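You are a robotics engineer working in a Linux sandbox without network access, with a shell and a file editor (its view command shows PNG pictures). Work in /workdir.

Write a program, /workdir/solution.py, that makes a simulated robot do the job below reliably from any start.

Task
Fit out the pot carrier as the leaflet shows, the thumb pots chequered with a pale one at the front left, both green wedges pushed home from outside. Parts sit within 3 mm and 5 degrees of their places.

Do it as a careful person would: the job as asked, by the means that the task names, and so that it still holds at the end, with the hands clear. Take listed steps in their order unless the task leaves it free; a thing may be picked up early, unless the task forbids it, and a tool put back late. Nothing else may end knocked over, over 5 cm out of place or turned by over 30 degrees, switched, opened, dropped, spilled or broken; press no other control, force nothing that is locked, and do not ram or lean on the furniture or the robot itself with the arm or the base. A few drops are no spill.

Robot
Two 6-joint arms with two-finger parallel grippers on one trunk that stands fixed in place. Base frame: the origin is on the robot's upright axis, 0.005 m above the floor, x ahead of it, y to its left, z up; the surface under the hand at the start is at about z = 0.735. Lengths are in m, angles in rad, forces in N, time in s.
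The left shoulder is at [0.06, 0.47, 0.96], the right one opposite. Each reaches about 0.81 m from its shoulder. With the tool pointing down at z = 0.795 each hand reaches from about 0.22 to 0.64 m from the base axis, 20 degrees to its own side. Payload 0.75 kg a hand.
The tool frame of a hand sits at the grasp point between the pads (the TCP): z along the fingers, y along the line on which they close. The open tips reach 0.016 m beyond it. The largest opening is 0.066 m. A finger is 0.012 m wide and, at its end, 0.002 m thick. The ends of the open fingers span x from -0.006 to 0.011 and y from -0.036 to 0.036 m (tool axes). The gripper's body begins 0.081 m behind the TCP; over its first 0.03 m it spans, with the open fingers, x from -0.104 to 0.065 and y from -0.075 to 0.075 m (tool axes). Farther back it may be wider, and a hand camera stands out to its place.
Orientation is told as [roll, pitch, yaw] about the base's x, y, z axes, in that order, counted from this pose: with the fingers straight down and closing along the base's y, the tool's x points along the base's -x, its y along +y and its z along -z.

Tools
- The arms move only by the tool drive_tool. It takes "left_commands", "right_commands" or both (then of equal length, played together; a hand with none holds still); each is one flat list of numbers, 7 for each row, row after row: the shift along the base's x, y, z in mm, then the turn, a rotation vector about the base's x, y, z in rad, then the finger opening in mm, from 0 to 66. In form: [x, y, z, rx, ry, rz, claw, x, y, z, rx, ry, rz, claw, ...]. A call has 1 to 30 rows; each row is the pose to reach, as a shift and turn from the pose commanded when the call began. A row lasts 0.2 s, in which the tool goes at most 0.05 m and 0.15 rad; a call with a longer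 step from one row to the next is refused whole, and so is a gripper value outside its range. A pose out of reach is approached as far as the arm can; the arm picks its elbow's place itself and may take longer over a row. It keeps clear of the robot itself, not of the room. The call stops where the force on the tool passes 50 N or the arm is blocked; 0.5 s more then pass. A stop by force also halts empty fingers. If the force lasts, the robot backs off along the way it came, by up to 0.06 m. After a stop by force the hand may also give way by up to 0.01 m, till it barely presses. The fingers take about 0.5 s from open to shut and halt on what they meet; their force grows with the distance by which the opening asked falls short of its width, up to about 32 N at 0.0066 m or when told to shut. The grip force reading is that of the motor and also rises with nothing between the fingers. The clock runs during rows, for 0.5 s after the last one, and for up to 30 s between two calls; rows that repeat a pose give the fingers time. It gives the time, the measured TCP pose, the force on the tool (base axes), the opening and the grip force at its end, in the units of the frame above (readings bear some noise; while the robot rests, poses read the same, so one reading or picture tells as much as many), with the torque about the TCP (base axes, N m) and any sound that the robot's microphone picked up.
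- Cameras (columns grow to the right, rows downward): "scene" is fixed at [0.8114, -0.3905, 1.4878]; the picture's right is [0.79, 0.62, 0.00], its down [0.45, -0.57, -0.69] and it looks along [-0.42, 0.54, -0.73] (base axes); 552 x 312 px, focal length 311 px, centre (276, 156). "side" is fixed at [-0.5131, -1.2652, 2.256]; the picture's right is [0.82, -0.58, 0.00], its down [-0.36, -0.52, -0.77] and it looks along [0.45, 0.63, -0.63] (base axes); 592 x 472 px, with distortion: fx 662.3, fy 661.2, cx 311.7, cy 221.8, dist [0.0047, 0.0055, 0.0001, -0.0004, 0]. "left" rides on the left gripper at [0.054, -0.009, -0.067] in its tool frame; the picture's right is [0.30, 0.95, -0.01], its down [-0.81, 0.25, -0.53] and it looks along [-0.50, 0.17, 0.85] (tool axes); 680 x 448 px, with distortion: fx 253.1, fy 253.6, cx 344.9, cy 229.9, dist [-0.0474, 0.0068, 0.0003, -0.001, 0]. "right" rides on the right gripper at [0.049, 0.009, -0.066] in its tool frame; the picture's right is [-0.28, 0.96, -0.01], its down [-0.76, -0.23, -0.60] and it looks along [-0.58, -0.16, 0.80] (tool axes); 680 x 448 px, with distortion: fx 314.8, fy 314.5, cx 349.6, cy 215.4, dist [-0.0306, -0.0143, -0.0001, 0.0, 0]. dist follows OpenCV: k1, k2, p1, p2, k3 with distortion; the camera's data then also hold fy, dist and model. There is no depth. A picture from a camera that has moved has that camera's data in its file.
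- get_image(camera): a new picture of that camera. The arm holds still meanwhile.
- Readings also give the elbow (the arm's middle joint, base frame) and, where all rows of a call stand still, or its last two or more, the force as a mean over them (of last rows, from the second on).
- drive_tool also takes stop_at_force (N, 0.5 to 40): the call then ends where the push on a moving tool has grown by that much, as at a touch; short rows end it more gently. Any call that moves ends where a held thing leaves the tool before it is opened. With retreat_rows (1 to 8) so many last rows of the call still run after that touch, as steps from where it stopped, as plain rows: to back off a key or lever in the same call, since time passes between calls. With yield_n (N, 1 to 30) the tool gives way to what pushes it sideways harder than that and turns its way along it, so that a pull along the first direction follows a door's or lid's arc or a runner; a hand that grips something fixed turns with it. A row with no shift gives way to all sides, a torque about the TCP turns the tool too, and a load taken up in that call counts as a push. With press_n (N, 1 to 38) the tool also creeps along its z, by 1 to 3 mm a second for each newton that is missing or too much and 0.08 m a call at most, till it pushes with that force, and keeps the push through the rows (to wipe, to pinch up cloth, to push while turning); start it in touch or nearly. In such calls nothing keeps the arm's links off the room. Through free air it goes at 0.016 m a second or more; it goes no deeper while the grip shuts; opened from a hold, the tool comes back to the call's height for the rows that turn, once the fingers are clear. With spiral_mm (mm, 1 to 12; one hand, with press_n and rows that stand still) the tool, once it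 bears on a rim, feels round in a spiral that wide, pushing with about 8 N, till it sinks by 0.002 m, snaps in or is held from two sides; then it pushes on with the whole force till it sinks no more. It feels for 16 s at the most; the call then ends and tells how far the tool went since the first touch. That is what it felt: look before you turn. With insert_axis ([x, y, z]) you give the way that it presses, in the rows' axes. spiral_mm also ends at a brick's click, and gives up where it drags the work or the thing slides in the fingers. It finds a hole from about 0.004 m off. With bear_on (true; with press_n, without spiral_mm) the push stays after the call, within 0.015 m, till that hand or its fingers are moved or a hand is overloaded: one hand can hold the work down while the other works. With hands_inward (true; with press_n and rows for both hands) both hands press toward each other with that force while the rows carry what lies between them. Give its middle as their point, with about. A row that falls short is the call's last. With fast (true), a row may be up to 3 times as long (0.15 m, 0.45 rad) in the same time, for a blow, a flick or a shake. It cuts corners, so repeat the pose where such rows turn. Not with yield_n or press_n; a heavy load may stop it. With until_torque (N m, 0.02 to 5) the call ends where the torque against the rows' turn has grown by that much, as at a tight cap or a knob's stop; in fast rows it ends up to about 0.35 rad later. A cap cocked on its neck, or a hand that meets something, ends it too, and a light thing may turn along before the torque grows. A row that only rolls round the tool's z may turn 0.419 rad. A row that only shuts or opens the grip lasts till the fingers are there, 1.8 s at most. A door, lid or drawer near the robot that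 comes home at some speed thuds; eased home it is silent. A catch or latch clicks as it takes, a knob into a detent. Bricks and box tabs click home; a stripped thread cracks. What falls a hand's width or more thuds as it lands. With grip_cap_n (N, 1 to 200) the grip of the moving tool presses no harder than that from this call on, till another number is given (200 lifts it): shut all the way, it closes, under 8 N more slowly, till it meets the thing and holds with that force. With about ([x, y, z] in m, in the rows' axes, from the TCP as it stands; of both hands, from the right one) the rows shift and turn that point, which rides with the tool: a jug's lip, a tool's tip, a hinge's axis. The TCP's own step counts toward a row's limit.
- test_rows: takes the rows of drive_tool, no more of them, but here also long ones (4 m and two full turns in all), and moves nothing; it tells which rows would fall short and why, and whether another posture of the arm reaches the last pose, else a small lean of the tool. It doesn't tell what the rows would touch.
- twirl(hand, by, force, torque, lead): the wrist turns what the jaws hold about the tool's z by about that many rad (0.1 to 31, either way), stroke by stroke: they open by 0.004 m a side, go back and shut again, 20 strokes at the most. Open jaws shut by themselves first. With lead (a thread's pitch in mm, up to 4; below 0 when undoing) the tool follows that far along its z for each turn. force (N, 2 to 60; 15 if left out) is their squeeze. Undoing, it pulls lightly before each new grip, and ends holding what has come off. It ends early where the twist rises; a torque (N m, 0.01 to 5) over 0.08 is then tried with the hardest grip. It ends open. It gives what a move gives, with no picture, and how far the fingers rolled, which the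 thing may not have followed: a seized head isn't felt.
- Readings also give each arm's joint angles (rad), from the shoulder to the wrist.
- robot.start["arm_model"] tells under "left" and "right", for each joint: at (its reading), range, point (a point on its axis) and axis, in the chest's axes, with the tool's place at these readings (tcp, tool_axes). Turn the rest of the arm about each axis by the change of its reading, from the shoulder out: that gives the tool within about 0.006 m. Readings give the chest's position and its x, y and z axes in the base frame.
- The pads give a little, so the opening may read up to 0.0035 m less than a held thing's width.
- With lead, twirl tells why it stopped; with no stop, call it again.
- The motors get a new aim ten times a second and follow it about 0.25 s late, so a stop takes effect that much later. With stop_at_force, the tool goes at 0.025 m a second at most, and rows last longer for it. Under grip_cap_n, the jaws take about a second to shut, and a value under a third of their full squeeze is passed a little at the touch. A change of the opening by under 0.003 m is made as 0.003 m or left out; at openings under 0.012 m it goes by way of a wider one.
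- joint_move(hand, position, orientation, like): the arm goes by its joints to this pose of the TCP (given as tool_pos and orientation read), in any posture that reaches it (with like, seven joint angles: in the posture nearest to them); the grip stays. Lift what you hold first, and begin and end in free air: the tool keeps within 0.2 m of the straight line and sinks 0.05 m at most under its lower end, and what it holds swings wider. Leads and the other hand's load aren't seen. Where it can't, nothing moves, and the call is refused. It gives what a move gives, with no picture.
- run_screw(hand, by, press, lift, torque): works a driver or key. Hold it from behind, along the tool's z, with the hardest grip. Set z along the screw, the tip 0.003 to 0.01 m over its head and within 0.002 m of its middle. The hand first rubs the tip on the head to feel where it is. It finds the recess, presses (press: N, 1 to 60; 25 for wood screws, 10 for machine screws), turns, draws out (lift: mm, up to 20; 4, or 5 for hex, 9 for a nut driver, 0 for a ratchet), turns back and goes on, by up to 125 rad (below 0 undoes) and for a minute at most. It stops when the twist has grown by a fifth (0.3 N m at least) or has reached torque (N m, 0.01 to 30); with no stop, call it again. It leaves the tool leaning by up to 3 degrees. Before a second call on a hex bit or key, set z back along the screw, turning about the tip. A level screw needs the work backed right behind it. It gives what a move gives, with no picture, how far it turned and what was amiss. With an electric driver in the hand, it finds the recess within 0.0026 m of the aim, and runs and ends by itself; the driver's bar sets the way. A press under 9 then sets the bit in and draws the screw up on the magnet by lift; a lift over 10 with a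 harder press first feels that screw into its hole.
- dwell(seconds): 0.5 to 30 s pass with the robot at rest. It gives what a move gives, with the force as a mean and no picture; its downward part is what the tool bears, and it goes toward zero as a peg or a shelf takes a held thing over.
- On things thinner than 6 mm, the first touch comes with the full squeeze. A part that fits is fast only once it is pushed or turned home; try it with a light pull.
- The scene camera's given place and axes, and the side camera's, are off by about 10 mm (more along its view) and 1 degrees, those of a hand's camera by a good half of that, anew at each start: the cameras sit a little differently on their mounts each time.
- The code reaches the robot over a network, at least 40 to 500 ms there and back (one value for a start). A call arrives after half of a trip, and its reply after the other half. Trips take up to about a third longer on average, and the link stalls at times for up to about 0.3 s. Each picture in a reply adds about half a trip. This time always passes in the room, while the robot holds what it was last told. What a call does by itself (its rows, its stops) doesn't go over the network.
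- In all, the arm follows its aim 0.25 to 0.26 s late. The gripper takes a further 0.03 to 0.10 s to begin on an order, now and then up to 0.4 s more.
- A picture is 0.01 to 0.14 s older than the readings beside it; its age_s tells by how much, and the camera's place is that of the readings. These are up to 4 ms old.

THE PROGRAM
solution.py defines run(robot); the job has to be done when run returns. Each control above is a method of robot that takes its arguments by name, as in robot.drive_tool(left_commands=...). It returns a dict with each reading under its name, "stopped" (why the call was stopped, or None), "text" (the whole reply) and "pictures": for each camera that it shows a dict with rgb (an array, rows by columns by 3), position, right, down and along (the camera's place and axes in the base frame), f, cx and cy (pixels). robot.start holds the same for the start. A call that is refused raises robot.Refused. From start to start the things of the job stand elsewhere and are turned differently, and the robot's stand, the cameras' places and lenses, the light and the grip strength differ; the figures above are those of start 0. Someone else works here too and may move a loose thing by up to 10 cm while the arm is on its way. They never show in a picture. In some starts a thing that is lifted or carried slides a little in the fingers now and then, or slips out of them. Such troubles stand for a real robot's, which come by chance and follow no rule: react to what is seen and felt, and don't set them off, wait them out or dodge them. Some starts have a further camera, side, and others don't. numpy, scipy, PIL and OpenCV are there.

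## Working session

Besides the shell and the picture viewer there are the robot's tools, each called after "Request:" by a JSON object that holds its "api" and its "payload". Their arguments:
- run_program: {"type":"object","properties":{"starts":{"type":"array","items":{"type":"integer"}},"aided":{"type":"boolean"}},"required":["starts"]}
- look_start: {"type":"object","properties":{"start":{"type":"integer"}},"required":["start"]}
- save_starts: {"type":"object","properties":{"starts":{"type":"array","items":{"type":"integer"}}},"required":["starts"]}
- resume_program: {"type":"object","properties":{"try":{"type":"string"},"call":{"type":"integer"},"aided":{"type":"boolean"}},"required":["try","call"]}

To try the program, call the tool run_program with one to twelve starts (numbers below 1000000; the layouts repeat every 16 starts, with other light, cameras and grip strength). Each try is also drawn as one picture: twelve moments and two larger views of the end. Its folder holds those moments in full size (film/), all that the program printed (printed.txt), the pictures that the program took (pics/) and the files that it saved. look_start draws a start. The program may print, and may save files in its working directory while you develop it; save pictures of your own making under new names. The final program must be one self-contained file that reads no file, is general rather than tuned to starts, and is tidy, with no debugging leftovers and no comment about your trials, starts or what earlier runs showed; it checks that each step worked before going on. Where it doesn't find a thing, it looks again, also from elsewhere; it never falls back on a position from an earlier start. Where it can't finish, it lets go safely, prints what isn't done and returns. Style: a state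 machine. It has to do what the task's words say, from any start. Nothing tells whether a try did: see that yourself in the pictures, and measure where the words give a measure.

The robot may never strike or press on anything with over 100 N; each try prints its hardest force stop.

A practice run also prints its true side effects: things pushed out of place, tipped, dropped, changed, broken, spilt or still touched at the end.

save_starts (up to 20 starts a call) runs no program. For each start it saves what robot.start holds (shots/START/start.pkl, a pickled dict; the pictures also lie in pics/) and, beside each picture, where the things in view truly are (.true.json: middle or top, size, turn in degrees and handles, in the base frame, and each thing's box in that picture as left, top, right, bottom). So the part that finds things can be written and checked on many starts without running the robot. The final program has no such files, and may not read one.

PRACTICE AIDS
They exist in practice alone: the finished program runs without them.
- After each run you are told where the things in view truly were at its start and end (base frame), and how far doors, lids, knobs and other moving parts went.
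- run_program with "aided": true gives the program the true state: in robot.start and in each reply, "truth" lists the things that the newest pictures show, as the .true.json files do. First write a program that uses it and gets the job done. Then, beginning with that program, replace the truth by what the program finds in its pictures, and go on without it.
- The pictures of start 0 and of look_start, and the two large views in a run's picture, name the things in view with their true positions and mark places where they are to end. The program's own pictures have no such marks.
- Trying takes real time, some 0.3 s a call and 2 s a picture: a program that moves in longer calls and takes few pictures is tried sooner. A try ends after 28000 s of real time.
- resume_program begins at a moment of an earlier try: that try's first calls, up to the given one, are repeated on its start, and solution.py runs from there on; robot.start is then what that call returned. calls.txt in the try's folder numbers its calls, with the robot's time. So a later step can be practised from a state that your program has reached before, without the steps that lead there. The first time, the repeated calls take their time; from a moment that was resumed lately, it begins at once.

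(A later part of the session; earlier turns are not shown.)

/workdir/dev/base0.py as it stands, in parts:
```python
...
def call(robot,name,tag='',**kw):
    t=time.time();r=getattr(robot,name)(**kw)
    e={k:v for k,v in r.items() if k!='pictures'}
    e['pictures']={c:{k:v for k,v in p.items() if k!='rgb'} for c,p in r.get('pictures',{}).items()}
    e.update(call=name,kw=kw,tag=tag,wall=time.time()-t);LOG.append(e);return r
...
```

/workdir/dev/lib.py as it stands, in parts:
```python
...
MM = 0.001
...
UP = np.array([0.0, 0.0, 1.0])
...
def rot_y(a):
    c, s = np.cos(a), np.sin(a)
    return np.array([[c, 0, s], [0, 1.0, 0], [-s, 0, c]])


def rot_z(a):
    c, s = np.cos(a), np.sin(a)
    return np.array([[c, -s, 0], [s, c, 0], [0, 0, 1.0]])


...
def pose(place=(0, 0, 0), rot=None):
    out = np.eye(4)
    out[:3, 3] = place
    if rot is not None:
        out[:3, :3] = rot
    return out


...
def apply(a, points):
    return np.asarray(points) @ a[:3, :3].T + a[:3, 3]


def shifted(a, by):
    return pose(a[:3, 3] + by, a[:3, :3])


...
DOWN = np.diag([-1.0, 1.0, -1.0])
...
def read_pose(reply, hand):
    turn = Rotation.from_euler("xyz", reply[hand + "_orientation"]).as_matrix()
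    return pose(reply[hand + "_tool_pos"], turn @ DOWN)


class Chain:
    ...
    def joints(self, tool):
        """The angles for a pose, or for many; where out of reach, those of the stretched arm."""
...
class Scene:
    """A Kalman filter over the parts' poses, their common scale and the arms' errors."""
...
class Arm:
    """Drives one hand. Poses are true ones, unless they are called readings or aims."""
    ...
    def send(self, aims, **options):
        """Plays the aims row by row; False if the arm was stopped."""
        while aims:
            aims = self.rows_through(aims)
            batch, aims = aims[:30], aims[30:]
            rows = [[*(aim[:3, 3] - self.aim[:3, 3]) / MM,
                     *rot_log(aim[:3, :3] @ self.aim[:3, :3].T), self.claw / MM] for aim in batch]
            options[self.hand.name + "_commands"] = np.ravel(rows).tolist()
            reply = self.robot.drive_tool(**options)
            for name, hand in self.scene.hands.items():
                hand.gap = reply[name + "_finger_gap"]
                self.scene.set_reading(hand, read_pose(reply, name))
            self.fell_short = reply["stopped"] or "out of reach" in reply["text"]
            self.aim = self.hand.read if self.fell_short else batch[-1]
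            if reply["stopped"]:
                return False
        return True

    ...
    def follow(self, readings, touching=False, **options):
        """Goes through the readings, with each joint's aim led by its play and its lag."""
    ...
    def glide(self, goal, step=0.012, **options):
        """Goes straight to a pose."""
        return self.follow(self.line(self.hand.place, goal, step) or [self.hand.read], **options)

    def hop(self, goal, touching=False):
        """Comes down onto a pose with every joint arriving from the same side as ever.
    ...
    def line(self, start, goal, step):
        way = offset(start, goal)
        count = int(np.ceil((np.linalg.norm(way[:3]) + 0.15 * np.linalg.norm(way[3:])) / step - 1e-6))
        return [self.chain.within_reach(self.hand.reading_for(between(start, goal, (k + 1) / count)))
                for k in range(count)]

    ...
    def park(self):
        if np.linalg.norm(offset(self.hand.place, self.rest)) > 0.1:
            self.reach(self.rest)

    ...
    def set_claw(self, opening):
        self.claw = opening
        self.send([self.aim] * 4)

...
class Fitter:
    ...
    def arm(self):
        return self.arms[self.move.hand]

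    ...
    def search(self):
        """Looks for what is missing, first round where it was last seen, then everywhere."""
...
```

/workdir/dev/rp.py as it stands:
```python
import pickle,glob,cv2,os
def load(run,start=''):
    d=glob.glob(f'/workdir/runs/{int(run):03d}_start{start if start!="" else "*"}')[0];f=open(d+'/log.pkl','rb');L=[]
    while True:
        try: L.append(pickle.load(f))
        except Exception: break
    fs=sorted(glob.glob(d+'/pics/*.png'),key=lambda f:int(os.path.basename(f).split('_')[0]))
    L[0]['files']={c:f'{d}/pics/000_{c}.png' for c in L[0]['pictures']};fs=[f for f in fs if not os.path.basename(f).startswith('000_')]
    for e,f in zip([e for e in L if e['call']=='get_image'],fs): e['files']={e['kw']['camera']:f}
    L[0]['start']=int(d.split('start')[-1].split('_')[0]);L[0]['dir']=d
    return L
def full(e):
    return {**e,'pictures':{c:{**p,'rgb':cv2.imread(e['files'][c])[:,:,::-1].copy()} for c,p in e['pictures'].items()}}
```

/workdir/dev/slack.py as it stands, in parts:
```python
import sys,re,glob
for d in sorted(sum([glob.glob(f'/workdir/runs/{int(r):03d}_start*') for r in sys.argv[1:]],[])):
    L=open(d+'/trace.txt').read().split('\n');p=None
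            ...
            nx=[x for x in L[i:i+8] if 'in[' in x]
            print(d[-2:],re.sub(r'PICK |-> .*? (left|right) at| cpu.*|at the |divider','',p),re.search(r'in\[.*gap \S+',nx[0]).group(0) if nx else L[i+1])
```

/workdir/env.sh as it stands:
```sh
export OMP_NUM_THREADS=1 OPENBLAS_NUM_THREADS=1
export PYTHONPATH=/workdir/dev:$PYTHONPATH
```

View /workdir/v/a.png

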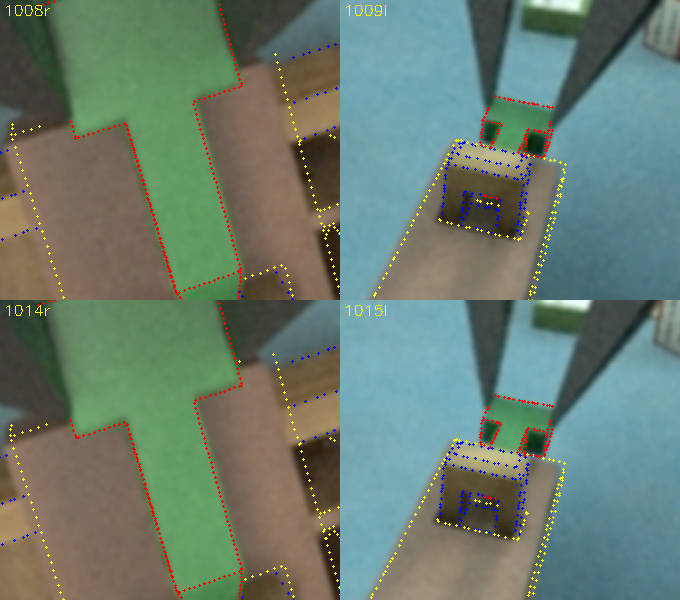

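```bash
cd /workdir && . env.sh && cd dev && python3 ov.py 13 33 993,994 2 1; grep -E '^(982|984|988|991|994|997|1003|1009) ' ../runs/013_start33/trace.txt | cut -c1-70; cat ../src/d_world.py
```

```text
982    moved we [-0.2  0.9 -3. ] [4.6 1.9 0.8]
982   look r ca92/412 we95/267 [-43.3 1.0 46.9 | 5.7 1.6 1.4] in[-1.4 
982 CARRY cpu 170
984   look r ca90/400 we97/269 [-45.3 -0.5 50.9 | -0.3 0.1 -0.2] in[-1
988   look r car87/420,l91/309 wer95/270,l90/138 [-47.6 -0.6 13.5 | -0
988 ENTER cpu 171
991   look r car89/420,l88/311 wer99/271,l93/84 [-30.7 0.3 0.6 | 0.3 -
994   look r car86/420,l87/293 wer96/270,l92/81 [-29.4 -0.6 0.6 | 0.2 
994 FEED cpu 172
997   look r car89/420,l87/291 wer93/271,l95/76 [-26.5 -2.2 0.6 | 0.6 
1003    moved ca [-2.2  1.4  0.1] [-0.  -0.   0.6]
1003   look r cal87/289,r91/420 wer93/271,l91/78 [-27.0 0.1 0.8 | 0.2 
1009    moved ca [-2.4  2.   0.1] [ 0.  -0.   0.4]
1009   look r cal84/291,r91/420 wer92/269,l93/80 [-26.7 0.9 0.7 | 0.5 


# ---------------------------------------------------------------- what is known of the scene

def doubt(shift, turn):
    """Covariance of a pose from standard deviations in mm and degrees."""
    return np.diag(np.r_[np.ones(3) * shift * MM, np.ones(3) * turn * DEG] ** 2)


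def in_own_axes(spread, place):
    """A covariance that is given along the outer axes, told in a pose's own."""
    turn = adjoint(pose(rot=place[:3, :3].T))
    return turn @ spread @ turn.T


class Body:
    """A thing whose pose is kept relative to what it rests on or is held by."""

    def __init__(self, kind, parent, local, slots):
        self.kind, self.parent, self.local, self.slots = kind, parent, local, slots
        self.sightings = self.misses = 0
        self.seen, self.fits = None, []
        self.shades, self.keyhole_vote = [], 0.0

    @property
    def solid(self):
        return SOLIDS[self.kind]

    @property
    def place(self):
        return self.local if self.parent is None else self.parent.place @ self.local

    def motion(self, size):
        """How the body moves in the base frame with each number of the filter's state."""
        out = np.zeros((6, size)) if self.parent is None else self.parent.motion(size)
        out[:, self.slots] += adjoint(self.place)
        return out

    def correct(self, change):
        self.local = nudged(self.local, change[self.slots])


def told_camera(data):
    u, _, vt = np.linalg.svd(np.array([data["right"], data["down"], data["along"]]).T)
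    return pose(data["position"], u @ vt)


class Hand:
    """Where a hand truly is: its readings, put right by the errors found so far."""

    ERRORS = np.r_[0.015, 0.015, 0.015, 0.04, 0.04, 0.04, np.full(7, 0.008),
                   np.full(3, 0.001), 0.003, 0.003]
    DRIFT = doubt(0.7, 0.12)
    NOISE = doubt(0.2, 0.06)

    def __init__(self, start, name, scene):
        self.name, self.chain = name, Chain(start, name)
        self.gap = start[name + "_finger_gap"]
        self.read = read_pose(start, name)
        self.q = self.chain.joints(self.read)
        self.told_mount = inv(self.read) @ told_camera(start["pictures"][name])
        self.lens = Lens(start["pictures"][name])
        self.errors, self.drift, self.noise = np.zeros(len(self.ERRORS)), np.zeros(6), np.zeros(6)
        self.error_slots = scene.grow(np.diag(self.ERRORS ** 2))
        self.drift_slots, self.noise_slots = scene.grow(self.DRIFT), scene.grow(self.NOISE)
        self.camera = Body("camera", self, self.told_mount, scene.grow(doubt((3.5, 3.5, 6), 0.45)))
        self.table_hue, self.calibrations = None, 0
        self.place = self.true_pose(self.read)

    def _joint_errors(self, q):
        """What each error adds to each joint: an offset, and sag under the links' weight."""
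        axes, _, tool = self.chain.links(q)
        upper, fore = np.sin(q[1] + UPPER_BEND), np.sin(q[1] + q[2])
        hand = axes @ np.array([-tool[1, 2], tool[0, 2], 0])
        sag = np.zeros((6, 7))
        sag[1, :3], sag[2, 3:5] = (upper, fore, hand[1]), (fore, hand[2])
        sag[3, 5], sag[4, 6] = hand[3], hand[4]
        return np.c_[np.eye(6), sag]

    def true_pose(self, read):
        q, foot = self.chain.joints(read), pose(self.chain.shoulder)
        bent = self.chain.tool(q + self._joint_errors(q) @ self.errors[:13])
        tool = bent @ inv(self.chain.tool(q)) @ read
        return nudged(nudged(foot, np.r_[self.errors[13:], 0]) @ inv(foot) @ tool,
                      self.drift + self.noise)

    def reading_for(self, place):
        """What the arm reads when the tool truly is at this pose."""
        read = place
        for _ in range(4):
            read = read @ inv(self.true_pose(read)) @ place
        return read

    def motion(self, size):
        axes, points, _ = self.chain.links(self.q)
        screws = np.c_[np.cross(points, axes), axes].T
        out = np.zeros((6, size))
        out[:, self.error_slots] = np.c_[screws @ self._joint_errors(self.q),
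                                         adjoint(pose(self.chain.shoulder))[:, :5]]
        out[:, self.drift_slots] = out[:, self.noise_slots] = adjoint(self.place)
        return out

    def correct(self, change):
        self.errors = self.errors + change[self.error_slots]
        self.drift = self.drift + change[self.drift_slots]
        self.noise = self.noise + change[self.noise_slots]
        self.camera.correct(change)
        self.place = self.true_pose(self.read)

    def shapes(self):
        return self.chain.shapes(self.place, self.gap)


def with_scale(spread, scale_doubt):
    out = np.pad(spread, (0, 1))
    out[6, 6] = scale_doubt ** 2
    return out


MODEL_DOUBT = with_scale(doubt(0.1, 0.04), 0.001)
SETTLING = with_scale(doubt(0.4, 0.3), 0.005)
EDGE_ON = 0.22


def mean_of(fits, value, spare):
    """The mean over the points of several fits, with some spare points that count nought."""
    return sum(value(fit) * fit.count for fit in fits) / (sum(fit.count for fit in fits) + spare)


def worth(fits):
    return mean_of(fits, lambda fit: fit.share + fit.snug, 10)


class Scene:
    """A Kalman filter over the parts' poses, their common scale and the arms' errors."""

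    def __init__(self, start):
        self.spread = np.zeros((0, 0))
        self.scale, self.scale_slot = 0.965, self.grow(np.eye(1) * 0.03 ** 2)
        self.hands = {name: Hand(start, name, self) for name in HANDS}
        self.table = Body("table", None, pose((0, 0, 0.74)), self.grow(doubt((0, 0, 8), 0)))
        self.own_width = self.hands["left"].chain.shoulder[1] + 0.1
        self.ground = Ground(self.own_width)
        self.trunk = Shape(TRUNK, pose(start["chest position"]))
        self.bodies = []
        self.spare_slots = []

    @property
    def table_z(self):
        return self.table.local[2, 3]

    def grow(self, spread):
        old, more = len(self.spread), len(spread)
        self.spread = np.pad(self.spread, (0, more))
        self.spread[old:, old:] = spread
        return slice(old, old + more)

    def _fade(self, slots, keep, fresh):
        self.spread[slots] *= keep
        self.spread[:, slots] *= keep
        self.spread[slots, slots] += (1 - keep ** 2) * fresh

    def of_kind(self, kind):
        return [b for b in self.bodies if b.kind == kind]

    def held_by(self, hand):
        return next((b for b in self.bodies if b.parent is hand), None)

    def other_hand(self, hand):
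        return next(h for h in self.hands.values() if h is not hand)

    def shape(self, body, place=None):
        return Shape(body.solid, body.place if place is None else place, self.scale)

    def shapes(self, but=()):
        return [self.shape(b) for b in self.bodies if b not in but]

    def add(self, kind, place, spread, parent=None):
        slots = self.spare_slots.pop() if self.spare_slots else self.grow(spread)
        self.bodies.append(Body(kind, None, place, slots))
        self.put(self.bodies[-1], parent or self.table, place, spread)
        return self.bodies[-1]

    def remove(self, body):
        if body in self.bodies:
            self.bodies.remove(body)
            self.spare_slots.append(body.slots)

    def put(self, body, parent, place, spread):
        """The body now goes with this parent, at about this pose."""
        body.parent, body.local, body.misses = parent, inv(parent.place) @ place, 0
        self._fade(body.slots, 0, spread)

    def loosen(self, body, spread):
        self.spread[body.slots, body.slots] += spread

    def turn(self, body, by):
        """Gives a body other axes, where its shape lets it be taken either way."""
        carry = adjoint(inv(by))
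        body.local = body.local @ by
        self.spread[body.slots] = carry @ self.spread[body.slots]
        self.spread[:, body.slots] = self.spread[:, body.slots] @ carry.T

    def set_reading(self, hand, read):
        way = offset(hand.read, read)
        gone = np.linalg.norm(way[:3]) / 0.4 + np.linalg.norm(way[3:]) / 1.5
        slow, quick = np.exp(-gone), np.exp(-20 * gone)
        self._fade(hand.drift_slots, slow, hand.DRIFT)
        self._fade(hand.noise_slots, quick, hand.NOISE)
        hand.drift, hand.noise = hand.drift * slow, hand.noise * quick
        hand.read, hand.q = read, hand.chain.joints(read)
        hand.place = hand.true_pose(read)

    def _rows(self, body, other):
        """How the state moves the body, in its own axes, against the other."""
        size = len(self.spread)
        rows = np.zeros((7, size))
        rows[:6] = adjoint(inv(body.place)) @ (body.motion(size) - other.motion(size))
        rows[6, self.scale_slot] = body.kind in SOLIDS
        return rows

    def doubt_between(self, body, other):
        rows = self._rows(body, other)
        return rows @ self.spread @ rows.T

    def absorb(self, body, camera, fit):
        rows = self._rows(body, camera)
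        shared = self.spread @ rows.T
        gain = shared @ np.linalg.inv(np.eye(7) + fit.information @ (rows @ shared + MODEL_DOUBT))
        change = gain @ fit.pull
        self.spread -= gain @ fit.information @ shared.T
        self.spread = (self.spread + self.spread.T) / 2
        self.scale += change[self.scale_slot][0]
        for thing in [self.table, *self.hands.values(), *self.bodies]:
            thing.correct(change)

    def take_in(self, hand, data):
        """Makes a Picture of a camera's data; these also tell where the arm reads itself."""
        self.set_reading(hand, told_camera(data) @ inv(hand.told_mount))
        picture = Picture(data, hand.table_hue)
        picture.hand, picture.read, picture.gap = hand, hand.read, hand.gap
        picture.camera, picture.other_arm = hand.camera.place, self.other_hand(hand).shapes()
        return picture

    def screens(self, picture, but=()):
        """What may hide things in a picture, in the camera's axes, each with a margin."""
        back = inv(picture.camera)
        fingers = finger_shapes(inv(picture.hand.camera.local), picture.gap)
        arm = zip(picture.other_arm, (1.5 * MM, 1.5 * MM, 4 * MM, 10 * MM))
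        return ([(finger, 0.6 * MM) for finger in fingers]
                + [(Shape(s.solid, back @ s.place), margin) for s, margin in arm]
                + [(self.shape(b, back @ b.place), 0.0) for b in self.bodies if b not in but])

    @contextlib.contextmanager
    def looking_back(self):
        """For work on earlier pictures; the hands' readings are put back afterwards."""
        readings = {hand: hand.read for hand in self.hands.values()}
        yield
        for hand, read in readings.items():
            self.set_reading(hand, read)

    @contextlib.contextmanager
    def supposing(self, body, place):
        local, body.local = body.local, inv(body.parent.place) @ place
        yield
        body.local = local

    def recall(self, picture):
        """Goes back to the posture in which a picture was taken."""
        self.set_reading(picture.hand, picture.read)
        picture.camera = picture.hand.camera.place

    def edge_fit(self, picture, kind, place, but=(), usable=None):
        """Seen edge on, the sign's faces act as mirrors, and only its top can be told."""
        if kind == "sign" and abs(unit((picture.camera - place)[:3, 3]) @ place[:3, 1]) < EDGE_ON:
            kind = "sign's top"
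        return EdgeFit(picture, SOLIDS[kind], inv(picture.camera) @ place, self.scale,
                       self.screens(picture, but), usable)

    def see_fingers(self, picture):
        """Finds how the camera sits on its hand from the fingers in its picture."""
        hand = picture.hand
        solid = finger_ends(hand.gap)
        fingers = self.add("fingers", hand.place, doubt(0.15, 0.15), hand)
        fit = EdgeFit(picture, solid, inv(hand.camera.local), 1.0,
                      usable=solid.points[:, 2] > solid.low[2] + 0.5 * MM)
        fit.solve(self.doubt_between(fingers, hand.camera))
        if fit.share > 0.45:
            self.absorb(fingers, hand.camera, fit)
        self.remove(fingers)
        picture.camera = hand.camera.place
        return fit

    def _fit(self, picture, body, step=np.zeros(7), more=0.0):
        fit = self.edge_fit(picture, body.kind, nudged(body.place, step[:6]), [body])
        return fit.solve(self.doubt_between(body, picture.hand.camera) + more)

    def _fit_as_moved(self, body, more, least):
        """A fit at another pose that all the pictures bear out clearly better, or None."""
        best, most = None, worth(body.fits) + 0.04
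        for picture in (fit.picture for fit in body.fits):
            moved = self._fit(picture, body, more=more)
            if moved.share > least + 0.08 + 10 / moved.count:
                left = 4 * np.linalg.inv(moved.information + moved.stiffness)
                fits = [moved] + [self._fit(fit.picture, body, moved.step, left)
                                  for fit in body.fits if fit.picture is not picture]
                value = (worth(fits) - 10 / sum(fit.count for fit in fits)
                         - 0.006 * moved.step @ moved.stiffness @ moved.step)
                if value > most:
                    best, most = moved, value
        return best

    def see(self, pictures, body, more=None, least=0.55):
        """Fits a known body: True if it is there, False if not, None if it can't be told.

        With more, a covariance, it is also sought as if it had been moved by about that much.
        """
        body.fits = [fit for fit in (self._fit(p, body) for p in pictures) if fit.count >= 25]
        if not body.fits:
            return None
        fits = body.fits
        if more is not None and min(fit.share for fit in fits) < 0.96:
            moved = self._fit_as_moved(body, np.pad(more, (0, 1)), least)
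            if moved:
                self.loosen(body, more)
                fits[:] = [moved] + [fit for fit in fits if fit.picture is not moved.picture]
        fresh = True
        for k, picture in enumerate([fit.picture for fit in fits]):
            fits[k] = fits[k] if fresh else self._fit(picture, body)
            if fits[k].share > least + 5 / (fits[k].count + 1):
                self.absorb(body, picture.hand.camera, fits[k])
                body.sightings, fresh = body.sightings + 1, False
                for each in pictures:
                    each.camera = each.hand.camera.place
        return bool(not fresh and mean_of(fits, lambda fit: fit.share, 0) > least)

    def study_pot(self, picture, pot):
        """Notes how pale a pot is, and whether it fits better a quarter turn round."""
        as_is, turned = (self.edge_fit(picture, "pot", pot.place @ by, [pot]).solve(SETTLING)
                         for by in (np.eye(4), QUARTER_TURN))
        if as_is.share > 0.6 and as_is.count > 60:
            within = (pot.solid.points - pot.solid.outward * 2 * MM)[as_is.chosen]
            pot.shades.append(picture.paleness(apply(pot.place, within * self.scale)))
            pot.keyhole_vote += as_is.count * (as_is.snug - turned.snug)
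            if pot.keyhole_vote < 0:
                self.turn(pot, QUARTER_TURN)
                pot.keyhole_vote *= -1
```

View /workdir/v/a.png

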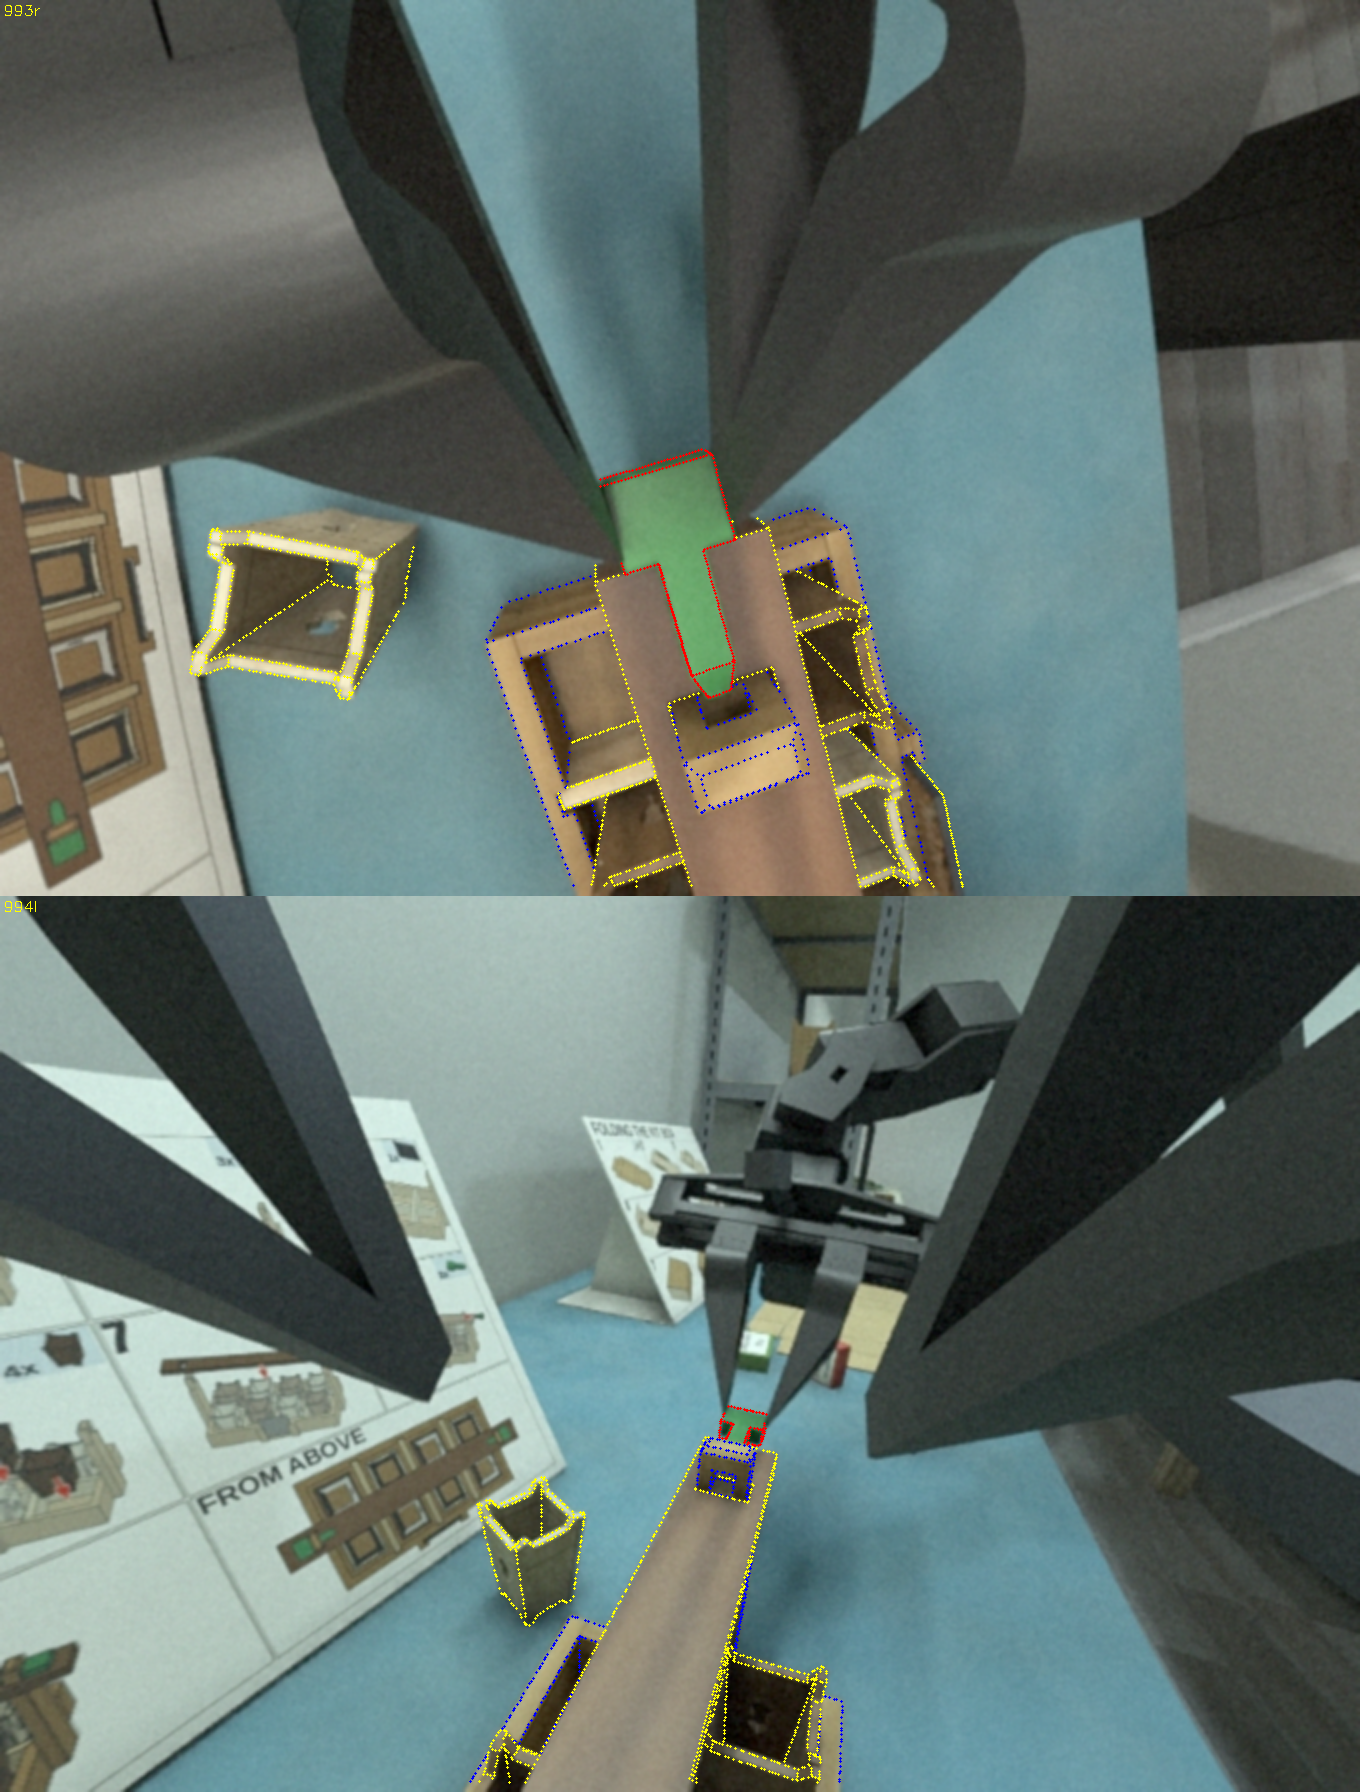

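```bash
cd /workdir && . env.sh && cat > dev/rel.py <<'E'
# rel.py kind runs.. : error before and after release
import sys,re,glob
sys.path.insert(0,'/workdir/dev')
import rp,numpy as np
for d in sorted(sum([glob.glob(f'/workdir/runs/{int(r):03d}_start*') for r in sys.argv[2:]],[])):
    L=open(d+'/trace.txt').read().split('\n');p=None
    if len(L)<50: continue
    G=rp.load(int(d.split('/')[-1][:3]),d.split('start')[1])
    for i,l in enumerate(L):
        if ' PICK ' in l: p=l
        if ' RELEASE' in l and sys.argv[1] in p and '-> table' not in p:
            g=lambda x:re.search(r' \[(.*?) \|.* (\S+?)\] ',re.sub(r'in\[.*','',x)+' ').groups()
            b=[x for x in L[i-3:i] if ' look ' in x];a=[x for x in L[i:i+6] if ' look ' in x];n=int(l.split()[0]);h=re.search(r'(left|right) at',p).group(1)
            if not a or not b: continue
            E=[e for e in G if e['call']=='drive_tool' and n-3<=e['n']<=n+3][-4:];P=np.array([e[h+'_tool_pos'] for e in E])*1000
            print(d[-2:],n,h[0],re.search(r'tilt \d+',p).group(0)[5:],'/'.join(g(b[-1])),'->','/'.join(g(a[0])),'unload',(P[1]-P[0]).round(1),'open',(P[2]-P[1]).round(1))
E
python3 dev/rel.py pot 13
```

```text
33 369 l 20 1.3 0.4 0.2/-0.2 -> 3.8 0.3 0.4/-0.3 unload [ 0.1 -2.3  2.6] open [0. 0. 0.]
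33 396 l 20 1.6 -1.6 0.2/-0.1 -> 1.7 -2.0 -0.0/0.0 unload [ 0.   0.  -0.1] open [-0.2 -0.4 -0.1]
33 427 l 20 1.0 -1.8 0.2/0.1 -> 0.8 -2.1 -0.1/0.2 unload [ 0.  -0.1 -0.2] open [-0.7  0.  -1.1]
33 456 l 20 1.9 -0.2 0.3/-0.0 -> 2.2 -0.4 0.0/-0.0 unload [ 0.  -0.1 -0.2] open [-0.3 -0.6 -0.4]
33 483 l 20 0.0 -1.3 0.2/-0.2 -> 0.5 -1.5 0.1/-0.3 unload [ 0.  -0.1 -0.1] open [-0.1 -0.1  0. ]
33 510 l 30 0.9 -0.1 -0.7/0.1 -> 1.0 0.0 -0.4/0.1 unload [ 0.1 -0.1 -0.2] open [-0.2  0.  -0.1]
33 576 l 10 -1.0 -0.4 -0.3/-0.2 -> -1.3 -1.2 -0.5/-0.4 unload [ 0.2 -0.2  0.4] open [ 0.2 -0.1  0. ]
33 672 l 10 -0.1 -0.9 -0.3/-0.1 -> -0.1 -0.3 -0.6/-0.2 unload [-0.1  0.  -0.2] open [-0.8  0.2 -0.7]
33 701 l 20 -0.1 0.0 -0.6/-0.1 -> 1.2 1.0 -0.5/-0.0 unload [-0.8  0.5  0.1] open [ 0.5 -0.3  0.4]
33 765 l 20 -0.7 0.6 -0.2/0.1 -> -0.4 0.9 -0.8/-0.4 unload [ 0.  -0.1 -0.1] open [ 0.1 -0.1  0. ]
33 828 l 20 -0.5 -0.0 -0.4/0.2 -> 1.1 -1.2 -0.7/0.2 unload [-0.7 -0.8  0.1] open [ 0.1 -0.1  0.1]
36 458 l 20 0.0 -0.1 0.4/-0.3 -> 0.2 0.1 0.2/0.2 unload [0. 0. 0.] open [-0.7  0.2 -2.7]
36 500 l 20 -1.2 -1.2 0.3/-0.3 -> -1.3 -3.1 0.5/-0.9 unload [ 1.1 -0.9  0.2] open [0.  0.1 0. ]
36 527 l 20 -1.9 -0.1 0.1/0.4 -> -1.7 -1.5 0.6/1.0 unload [0.4 0.1 0. ] open [0. 0. 0.]
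36 552 l 20 -0.5 -0.2 0.4/-0.1 -> -0.5 -0.8 0.3/0.2 unload [-0.5 -0.2  0. ] open [-0.3 -0.6  0.2]
36 611 l 20 0.9 0.8 0.0/-0.2 -> 0.6 -0.5 0.2/0.2 unload [ 0.2 -0.3  0.1] open [-0.6 -0.2 -0.1]
36 692 l 30 -0.2 -0.6 0.6/-0.2 -> -1.2 -1.5 -0.0/-0.0 unload [ 0.  -0.6  1.3] open [ 0.4 -0.5  1.6]
36 725 l 30 -1.1 1.2 -0.8/0.4 -> -1.4 1.2 -0.5/0.6 unload [-0.1  0.2  0.1] open [-0.4  0.1 -0.3]
36 759 l 10 -0.2 0.6 0.1/-0.1 -> -0.3 0.0 0.1/-0.3 unload [0.1 0.1 0. ] open [-0.1 -1.6  2.3]
36 817 l 0 0.3 0.6 0.6/0.0 -> 0.1 0.5 -0.1/-0.1 unload [0. 0. 0.] open [-0.2 -0.4  0. ]
36 871 l 20 -0.7 0.4 0.4/0.0 -> -0.1 2.2 -0.1/-0.2 unload [ 0.5 -0.3  0. ] open [ 1.   0.6 -0.5]
36 902 l 20 0.9 -0.6 0.3/0.1 -> 1.1 1.1 -0.4/-0.1 unload [ 0.4 -0.3  0.1] open [0.5 0.6 0.2]
36 953 l 30 0.4 0.4 0.5/0.0 -> 1.2 0.4 0.4/0.2 unload [0.  0.3 0.9] open [0. 0. 0.]
36 991 l 20 2.1 -1.5 0.1/-0.0 -> 2.9 -1.2 -0.1/-0.7 unload [0.1 0.  0. ] open [-0.4 -0.6 -1.4]
36 1018 l 20 0.5 -1.4 0.3/0.0 -> 0.8 -1.6 -0.0/-0.2 unload [0.  0.1 0. ] open [-0.9 -0.4 -0.8]
37 515 l 20 0.0 0.8 0.3/0.1 -> 0.6 0.9 0.0/-0.4 unload [0.  0.1 0.1] open [ 0.3 -0.3 -2. ]
37 558 l 30 0.6 -0.4 -0.8/-0.1 -> -0.4 -1.4 -0.6/-0.2 unload [ 0.4 -1.1  0. ] open [ 0.1  0.6 -0.1]
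37 655 l 20 -0.2 -0.2 1.0/0.0 -> -0.7 1.5 0.1/-0.2 unload [ 0.  -0.1  0. ] open [-0.1 -0.1  0. ]
37 732 l 30 0.5 1.0 -0.6/0.4 -> 0.9 1.4 -0.4/-0.1 unload [ 0.3 -0.1 -0.1] open [ 0.2  0.6 -0.4]
37 794 l 20 -0.9 2.2 -0.7/-0.3 -> -2.3 1.5 -0.1/0.1 unload [ 0.6 -0.6  0.8] open [ 0.4 -1.1  0.3]
37 825 l 20 -1.6 2.4 -0.5/-0.3 -> -1.2 2.3 -0.2/0.1 unload [ 0.1 -0.1  0. ] open [-0.5 -1.3  0.2]
37 847 l 20 -2.0 -1.8 0.5/0.2 -> -5.2 -1.9 0.2/0.4 unload [ 1.3 -1.5  0.7] open [ 0.   0.3 -0.1]
37 871 l 20 0.3 0.1 -0.0/0.1 -> -0.7 1.5 -0.0/0.3 unload [-0.2 -1.  -0.2] open [-0.5 -0.1 -0.1]
37 906 l 20 0.5 -0.8 -0.7/-0.2 -> -0.8 -0.1 -0.0/0.0 unload [ 0.8 -0.5  0. ] open [-0.7  0.   0. ]
37 946 l 0 -1.0 -0.8 -0.5/0.3 -> -1.6 -0.1 -0.5/0.1 unload [-0.6 -0.2 -0.2] open [-0.3 -1.  -0.1]
37 1015 l 20 0.6 -1.7 0.2/-0.2 -> 0.3 -2.9 -0.1/0.6 unload [ 0.6 -0.4  0.7] open [ 0.1 -0.1  0.1]
37 1052 l 20 -0.2 -0.4 -0.3/-0.3 -> -0.2 1.2 -0.2/-0.6 unload [-0.9  0.4  0.4] open [0.1 0.5 0.1]
37 1113 r 40 1.8 -1.0 0.5/0.1 -> 2.5 -3.3 0.9/-0.6 unload [1.3 0.2 0.9] open [0.1 0.2 0.3]
37 1149 l 40 0.1 -1.2 0.5/-0.2 -> 0.1 -2.1 0.1/-0.3 unload [ 0.1 -0.1  0. ] open [-0.8  0.6 -3. ]
37 1182 l 30 -1.1 -0.1 0.6/-0.4 -> -1.1 -0.9 0.2/-0.4 unload [ 0.2 -0.1  0. ] open [-0.8  0.7 -1.3]
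37 1213 l 10 0.9 0.3 -0.1/-0.2 -> 1.5 1.3 -0.5/-0.2 unload [ 0.3 -0.2  0.1] open [-0.4  0.4 -0.1]
37 1242 l 10 1.9 0.2 0.1/-0.2 -> 2.2 1.1 -0.5/-0.1 unload [-0.2 -0.1  0.2] open [-0.1  0.1 -0.1]
37 1273 l 10 2.4 -1.1 -0.2/-0.0 -> 3.4 -0.4 -0.4/-0.1 unload [ 0.  -0.4  0.1] open [ 0.2 -0.3  0.2]
37 1300 l 10 1.0 0.2 0.1/-0.1 -> 1.6 0.9 -0.4/-0.6 unload [0.2 0.  0.2] open [0. 0. 0.]
38 379 l 30 -1.1 0.5 0.0/0.2 -> -0.9 0.7 0.2/0.2 unload [ 0.   0.  -0.1] open [-0.1 -0.2 -0.1]
38 433 l 20 -0.8 0.7 -0.5/-0.2 -> -1.2 0.4 0.4/-0.3 unload [ 0.2 -0.4  0. ] open [ 0.3 -0.9 -0.4]
38 487 l 30 1.0 -0.1 0.7/-0.4 -> 3.3 1.4 0.5/-0.5 unload [ 0.4 -0.7  0.8] open [ 0.2  0.  -1.6]
38 516 l 30 0.7 -1.8 -0.1/-0.6 -> 1.2 -2.5 -0.4/-0.5 unload [-0.4 -0.3 -0.4] open [-1.5  0.6 -2.3]
38 543 l 30 -0.3 -0.8 -0.5/-0.2 -> -0.2 -0.9 -0.6/-0.4 unload [ 0.  -0.1 -0.3] open [-1.1  0.1 -2.2]
38 572 l 30 -0.0 -0.2 -0.5/-0.1 -> -0.7 -0.6 -0.5/0.2 unload [ 0.7 -0.4 -0.4] open [-0.5 -0.3  3.9]
38 608 l 20 0.5 -1.0 -0.1/0.3 -> 0.0 -1.1 -0.1/0.6 unload [ 0.4 -0.2 -0.1] open [-0.1  0.   0. ]
38 639 l 20 0.4 0.4 -0.3/-0.3 -> -0.4 1.3 -0.2/-0.6 unload [-0.3 -0.9  0.3] open [-0.8  0.  -0.3]
38 672 l 20 0.3 0.0 -0.1/0.1 -> -0.2 0.3 -0.1/0.6 unload [-0.2 -0.7  0.4] open [-0.2 -0.4 -0.2]
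38 707 l 20 -0.4 0.3 -0.4/-0.1 -> -0.7 0.7 -0.0/0.0 unload [ 0.3 -0.5  0.1] open [-0.1 -0.3 -0.8]
38 744 l 20 0.1 0.4 -0.2/-0.1 -> 0.0 0.8 -0.1/-0.2 unload [ 0.  -0.3  0.1] open [-0.3  0.   0. ]
38 775 l 20 0.5 -0.3 -0.0/0.2 -> 0.1 0.2 0.0/0.2 unload [ 0.  -0.1  0.1] open [ 0.7  0.  -0.3]
38 809 l 0 0.3 0.1 -0.8/-0.0 -> 0.1 0.2 -0.1/-0.1 unload [0.  0.  0.1] open [0. 0. 0.]
38 861 l 20 -0.4 0.2 -0.1/-0.2 -> -1.3 -0.5 0.1/-0.8 unload [ 0.3 -0.9  1.2] open [-1.2  0.2  0. ]
38 887 l 40 -0.2 0.3 0.5/-0.3 -> -1.1 -0.1 0.7/-0.1 unload [ 0.6 -0.6  0.4] open [-0.2 -0.4 -1.8]
44 279 l 20 -0.1 -0.4 0.2/0.0 -> -0.0 -0.5 -0.0/-0.4 unload [ 0.  -0.1  0. ] open [0. 0. 0.]
44 311 l 30 -0.3 -0.8 0.6/-0.2 -> 0.1 -0.7 0.6/0.2 unload [ 0.  -0.2  0. ] open [ 1.5 -0.6  2.1]
44 339 l 30 -1.0 -0.9 -0.4/0.1 -> -2.1 -0.0 -0.5/-0.7 unload [-0.2 -1.3 -0.7] open [-0.3 -0.1 -0.1]
44 364 l 0 -0.6 0.8 -0.2/-0.2 -> -0.8 0.4 -0.3/-0.0 unload [ 0.1  0.  -0.1] open [-0.3 -0.4  0. ]
44 420 l 20 0.0 0.3 0.0/0.2 -> -0.0 0.2 0.1/0.4 unload [-0.3 -0.7  0.1] open [0. 0. 0.]
44 445 l 20 -0.5 -0.6 0.0/-0.0 -> -1.1 0.1 -0.3/-0.3 unload [0.3 0.  0.1] open [0. 0. 0.]
44 470 l 30 -0.7 0.3 -0.7/-0.2 -> -0.9 0.6 -0.5/-0.8 unload [ 0.1 -0.3 -0.1] open [-0.1  0.  -0.1]
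44 521 l 0 -0.6 0.5 -0.3/0.1 -> -0.9 0.3 -0.3/-0.3 unload [ 0.   0.  -0.1] open [0. 0. 0.]
44 570 l 20 0.4 0.1 -0.3/-0.1 -> -0.1 0.3 -0.1/0.0 unload [-0.3 -0.5 -0.1] open [0.1 0.  0. ]
44 604 l 10 0.9 0.4 -0.1/-0.1 -> -0.4 0.6 -0.5/0.2 unload [-0.2 -0.4 -0.1] open [-1.   0.5 -1. ]
```

```bash
cd /workdir && . env.sh && cd dev && cat jv.py; python3 jv.py 13 38 565 576; python3 jv.py 13 36 755 762;  python3 jv.py 13 33 365 372; python3 - <<'E'
import rp
L=rp.load(13,38)
for e in L:
    if e['n'] in (573,574): print(e['text'][:900]);print()
E
```

```text
# jv.py run start from to : joint-space aims and readings
import sys
from rp import *
from lib import *
np.set_printoptions(precision=0,suppress=True,linewidth=200)
def walk(L):
    ch={h:Chain(L[0],h) for h in HANDS};aim={h:read_pose(L[0],h) for h in HANDS};t=0
    for e in L[1:]:
        if e['call']!='drive_tool': continue
        for h in HANDS:
            if h+'_commands' not in e['kw']: continue
            R=np.reshape(e['kw'][h+'_commands'],(-1,7));A=[aim[h]]+[pose(aim[h][:3,3]+r[:3]*MM,Rotation.from_rotvec(r[3:6]).as_matrix()@aim[h][:3,:3]) for r in R]
            rd=read_pose(e,h);short=bool(e['stopped'] or 'out of reach' in e['text']);aim[h]=rd if short else A[-1]
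            yield e,h,ch[h],A,rd,short
if __name__=='__main__':
    L=load(sys.argv[1],sys.argv[2])
    for e,h,c,A,rd,short in walk(L):
        if int(sys.argv[3])<=e['n']<=int(sys.argv[4]):
            q=c.joints(rd);print(e['n'],h[0],len(A)-1,'t%.1f'%e['time'],'q',q*1000,'aim-q',(c.joints(A[-1])-q)*1000,'F',np.array(e[h+'_wrist_force']),e['text'][:150] if short else '')
565 l 2 t1061.5 q [ -479.  1061.   602.  -389.  1111. -2288.] aim-q [  7.  -8.  36. -47. -42.  56.] F [-6.  4.  1.] 
567 l 9 t1065.0 q [ -479.  1093.   679.  -406.  1008. -2243.] aim-q [  7.   9.  18. -53. -35.  58.] F [2. 0. 2.] 
569 l 9 t1068.4 q [ -478.  1112.   644.  -406.  1024. -2248.] aim-q [  5.   6.  22. -53. -35.  60.] F [1. 0. 1.] 
571 l 9 t1071.8 q [ -480.  1119.   647.  -408.  1017. -2241.] aim-q [  6.   8.  21. -53. -36.  59.] F [0. 0. 2.] 
573 l 2 t1073.9 q [ -481.  1117.   654.  -409.  1005. -2241.] aim-q [  7.  -9.   9. -54. -22.  61.] F [10. -4.  1.] 
574 l 4 t1075.8 q [ -480.  1119.   637.  -409.  1026. -2241.] aim-q [  7. -10.  25. -54. -43.  61.] F [-6.  3. -1.] 
575 l 5 t1077.7 q [ -482.  1081.   571.  -395.  1120. -2280.] aim-q [  8. -39.  35. -46. -43.  56.] F [ 1. -1. -3.] 
756 l 9 t1208.6 q [ -502.   994.   783.   120.  1448. -1981.] aim-q [ -6.  33. -43.  10.  19.  -9.] F [ 0. -0.  2.] 
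758 l 9 t1211.2 q [ -498.  1015.   750.   114.  1465. -1973.] aim-q [-10.  27. -24.  16.   3. -20.] F [ 1. -1.  3.] 
760 l 2 t1212.5 q [ -497.  1015.   751.   112.  1464. -1974.] aim-q [ -6.  15. -41.  10.  17.  -9.] F [-2.  2.  2.] 
761 l 4 t1214.1 q [ -498.  1015.   742.   107.  1471. -1974.] aim-q [ -6.  14. -33.  15.   9. -10.] F [-2.  2.  0.] 
762 l 5 t1215.7 q [ -495.   999.   648.    98.  1591. -1958.] aim-q [ -8. -22. -17.  18.   0.  -8.] F [ 2. -0. -4.] 
366 l 9 t531.7 q [ -573.   871.  1097.   341.  1410. -2275.] aim-q [  2.   5.  -5. -18. -12.   0.] F [ 0. -1.  1.] 
368 l 9 t534.4 q [ -575.   879.  1095.   341.  1401. -2280.] aim-q [  4.   6.   1. -16. -17.  -1.] F [-0.  1.  5.] 
370 l 2 t535.7 q [ -579.   880.  1084.   340.  1412. -2280.] aim-q [  5.  -8.  -1. -14. -17.   2.] F [-2.  1.  0.] 
371 l 4 t537.3 q [ -579.   880.  1084.   340.  1412. -2280.] aim-q [  5.  -8.  -1. -14. -17.   2.] F [-2.  2.  0.] 
372 l 5 t538.9 q [ -582.   833.  1042.   334.  1503. -2256.] aim-q [  5. -33.  -3. -16. -14.   8.] F [-0.  0. -2.] 
time: 1073.9
left_tool_pos: [0.6179, 0.1036, 0.8049]
left_orientation: [-0.005, 0.524, 1.916]
left_wrist_force: [9.5, -3.8, 0.8]
left_ft_torque: [0.05, 0.07, -0.05]
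left_finger_gap: 0.0379
left_finger_force: 27.8
left_joint angles: [0.48, 1.121, 0.0, 0.651, 0.41, 1.005, 2.239]
left_elbow: [0.323, 0.333, 1.037]
right_tool_pos: [0.3123, -0.4054, 1.0476]
right_orientation: [-0.052, -0.101, -0.024]
right_wrist_force: [2.6, 1.3, 1.8]
right_ft_torque: [0.0, 0.1, 0.02]
right_finger_gap: 0.0491
right_finger_force: 0.1
right_joint angles: [0.314, -0.377, 0.0, 1.997, -0.084, 1.445, 0.347]
right_elbow: [0.008, -0.4871, 1.261]
left joints allow a turn about the tool's z of: [5.236, -0.698]
chest position: [-0.0, 0.0, 0.96]
chest axes: [[1.0, 0.0, 0.0001], [0.0, 1.0, 0.0], [-0.0001, 0.0, 1.0]]

time: 1075.8
left_tool_pos: [0.6174, 0.1033, 0.8088]
left_orientation: [0.0, 0.522, 1.911]
left_wrist_force: [-5.6, 2.7, -0.7]
left_mean force: [-3.88, 2.07, -0.2]
left_ft_torque: [-0.01, -0.08, 0.02]
left_finger_gap: 0.05
left_finger_force: 0.0
left_joint angles: [0.48, 1.119, 0.0, 0.639, 0.41, 1.025, 2.239]
left_elbow: [0.3221, 0.333, 1.0381]
right_tool_pos: [0.3123, -0.4054, 1.0476]
right_orientation: [-0.052, -0.101, -0.024]
right_wrist_force: [4.0, 1.9, 1.0]
right_mean force: [2.9, 1.13, 1.55]
right_ft_torque: [-0.03, 0.11, -0.01]
right_finger_gap: 0.0491
right_finger_force: 0.1
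right_joint angles: [0.314, -0.377, 0.0, 1.997, -0.084, 1.445, 0.347]
right_elbow: [0.008, -0.4871, 1.261]
left joints allow a turn about the tool's z of: [5.236, -0.698]
chest position: [-0.0, 0.0, 0.96]
chest axes: [[1.0, 0.0, 0.0], [0.0, 1.0, 0.0], [0.0, 0.0, 1.0]]
```

```bash
cd /workdir
cat dev/x_hop.py; cat dev/build.py
```

```text
def run(robot):
    import pickle
    scene = Scene(robot.start); arms = {h.name: Arm(robot, scene, h) for h in scene.hands.values()}
    arms['right'].park(); arm = arms['left']; ch = arm.chain; rnd = np.random.default_rng(1); out = []
    base = pose((0.5, 0.15, 0.95), rot_z(-0.6) @ rot_y(-0.2) @ DOWN); arm.follow(arm.line(arm.hand.place, shifted(base, UP * .03), 0.04)); arm.glide(base)
    N = 8
    for v in range(N):
        for rep in range(13):
            goal = nudged(base, np.r_[rnd.normal(0, 0.7 * MM, 3), rnd.normal(0, 0.2 * DEG, 3)] * (v not in (1, 7)))
            H = {0: (13, 13, 13, 13, 13, 13, 8, 4, 0), 2: (13, 13, 13, 11, 9, 7, 5, 4, 3, 2, 1, 0), 3: (13, 13, 13, 11, 9, 7, 5, 4, 3, 2, 1, 0, 0, 0, 0, 0),
                 4: (30, 30, 25, 20, 15, 10, 5, 0), 5: (0,) * 20, 6: (0,) * 14, 7: (0, 0, 0)}[v if v != 1 else 0]; H = np.array(H, float)
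            Q = np.array([ch.joints(shifted(goal, UP * h * MM)) for h in H]); play = arm.play(Q[-1]); down = np.sign(Q[-1] - Q[0]) * (0, 1, 1, 0, 1, 0)
            k = np.arange(len(H))
            if v < 2: Q[2:4] += SWING; Q += np.where(k > 3, 1, -1)[:, None] * down * play
            elif v < 5: Q += np.outer(H / 13, SWING) + down * play
            elif v == 5: Q += np.outer(np.cos(k * np.pi / 2 - np.pi / 4) * 1.41 * (1 - k / k[-1]), (.012, .045, .03, .02, .025, .025))
            elif v == 6: Q += np.outer(np.cos(k * np.pi) * (1 - k / k[-1]), (.012, .045, .03, .02, .025, .025))
            arm.send([ch.tool(q) for q in Q + arm.lag])
            out.append((v, goal, arm.hand.read))
    pickle.dump(out, open('hop.pkl', 'wb'))
    for v in range(N):
        E = np.array([np.r_[(apply(r, (0, 0, .04)) - apply(g, (0, 0, .04))) @ rot_z(ch.joints(g)[0]), ch.joints(r) - ch.joints(g)] / MM for w, g, r in out if w == v])[1:]
        print(v, E.std(0).round(1), E.mean(0)[3:].round(0))
import glob,sys
def source(extra=()):
    return ''.join(open(f).read() for f in sorted(glob.glob('/workdir/src/*.py'))+list(extra))
if __name__=='__main__':
    open('/workdir/dev/lib.py','w').write(source())
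    if len(sys.argv)>1: open('/workdir/solution.py','w').write(source([a for a in sys.argv[1:] if a!='final']))
```

```bash
cd /workdir && . env.sh && cat > dev/x_dip.py <<'E'

def run(robot):
    import pickle
    scene = Scene(robot.start); arms = {h.name: Arm(robot, scene, h) for h in scene.hands.values()}
    arms['right'].park(); arm = arms['left']; ch = arm.chain; H = arm.hand; out = []; texts = []
    base = pose((0.55, 0.15, 0.93), rot_z(-0.6) @ rot_y(-0.35) @ DOWN); arm.follow(arm.line(H.place, shifted(base, UP * .03), 0.04)); arm.glide(base)
    drive = robot.drive_tool
    class R:
        def drive_tool(s, **k):
            r = drive(**k); texts.append((k, {a: b for a, b in r.items() if a != 'pictures'})); return r
    arm.robot = R()
    N = 7
    for v in range(N):
        for rep in range(12):
            arm.hop(base); a = H.read; down = lambda *d: [shifted(arm.aim, -UP * x * MM) for x in d]
            if v == 0: arm.send(down(9))
            elif v == 1: arm.send(down(*range(1, 10)))
            elif v == 2: arm.send(down(9), stop_at_force=30)
            elif v == 3: arm.send(down(.01, .01))
            elif v == 4: arm.set_claw(0.04 + 0.012 * (rep % 2))
            elif v == 5: arm.send(down(9, 9, 9, 9))
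            elif v == 6:
                arm.send(down(0), press_n=3, insert_axis=[0, 0, -1]); arm.aim = shifted(arm.aim, UP * (H.read - a)[2, 3])
            out.append((v, a, H.read))
    pickle.dump((out, texts), open('dip.pkl', 'wb'))
    Z = rot_z(ch.joints(base)[0]); P = lambda T: apply(T, (0, 0, .04)) @ Z / MM
    for v in range(N):
        A, B = (np.array([P(o[k]) for o in out if o[0] == v])[1:] for k in (1, 2))
        print(v, 'hover sd', A.std(0).round(1), 'dip', (B - A).mean(0).round(1), 'sd', (B - A).std(0).round(1))
    print(texts[-1][1]['stopped'], texts[-1][1]['text'][:200])
E
python3 dev/build.py dev/x_dip.py
```

```text
(no output)
```

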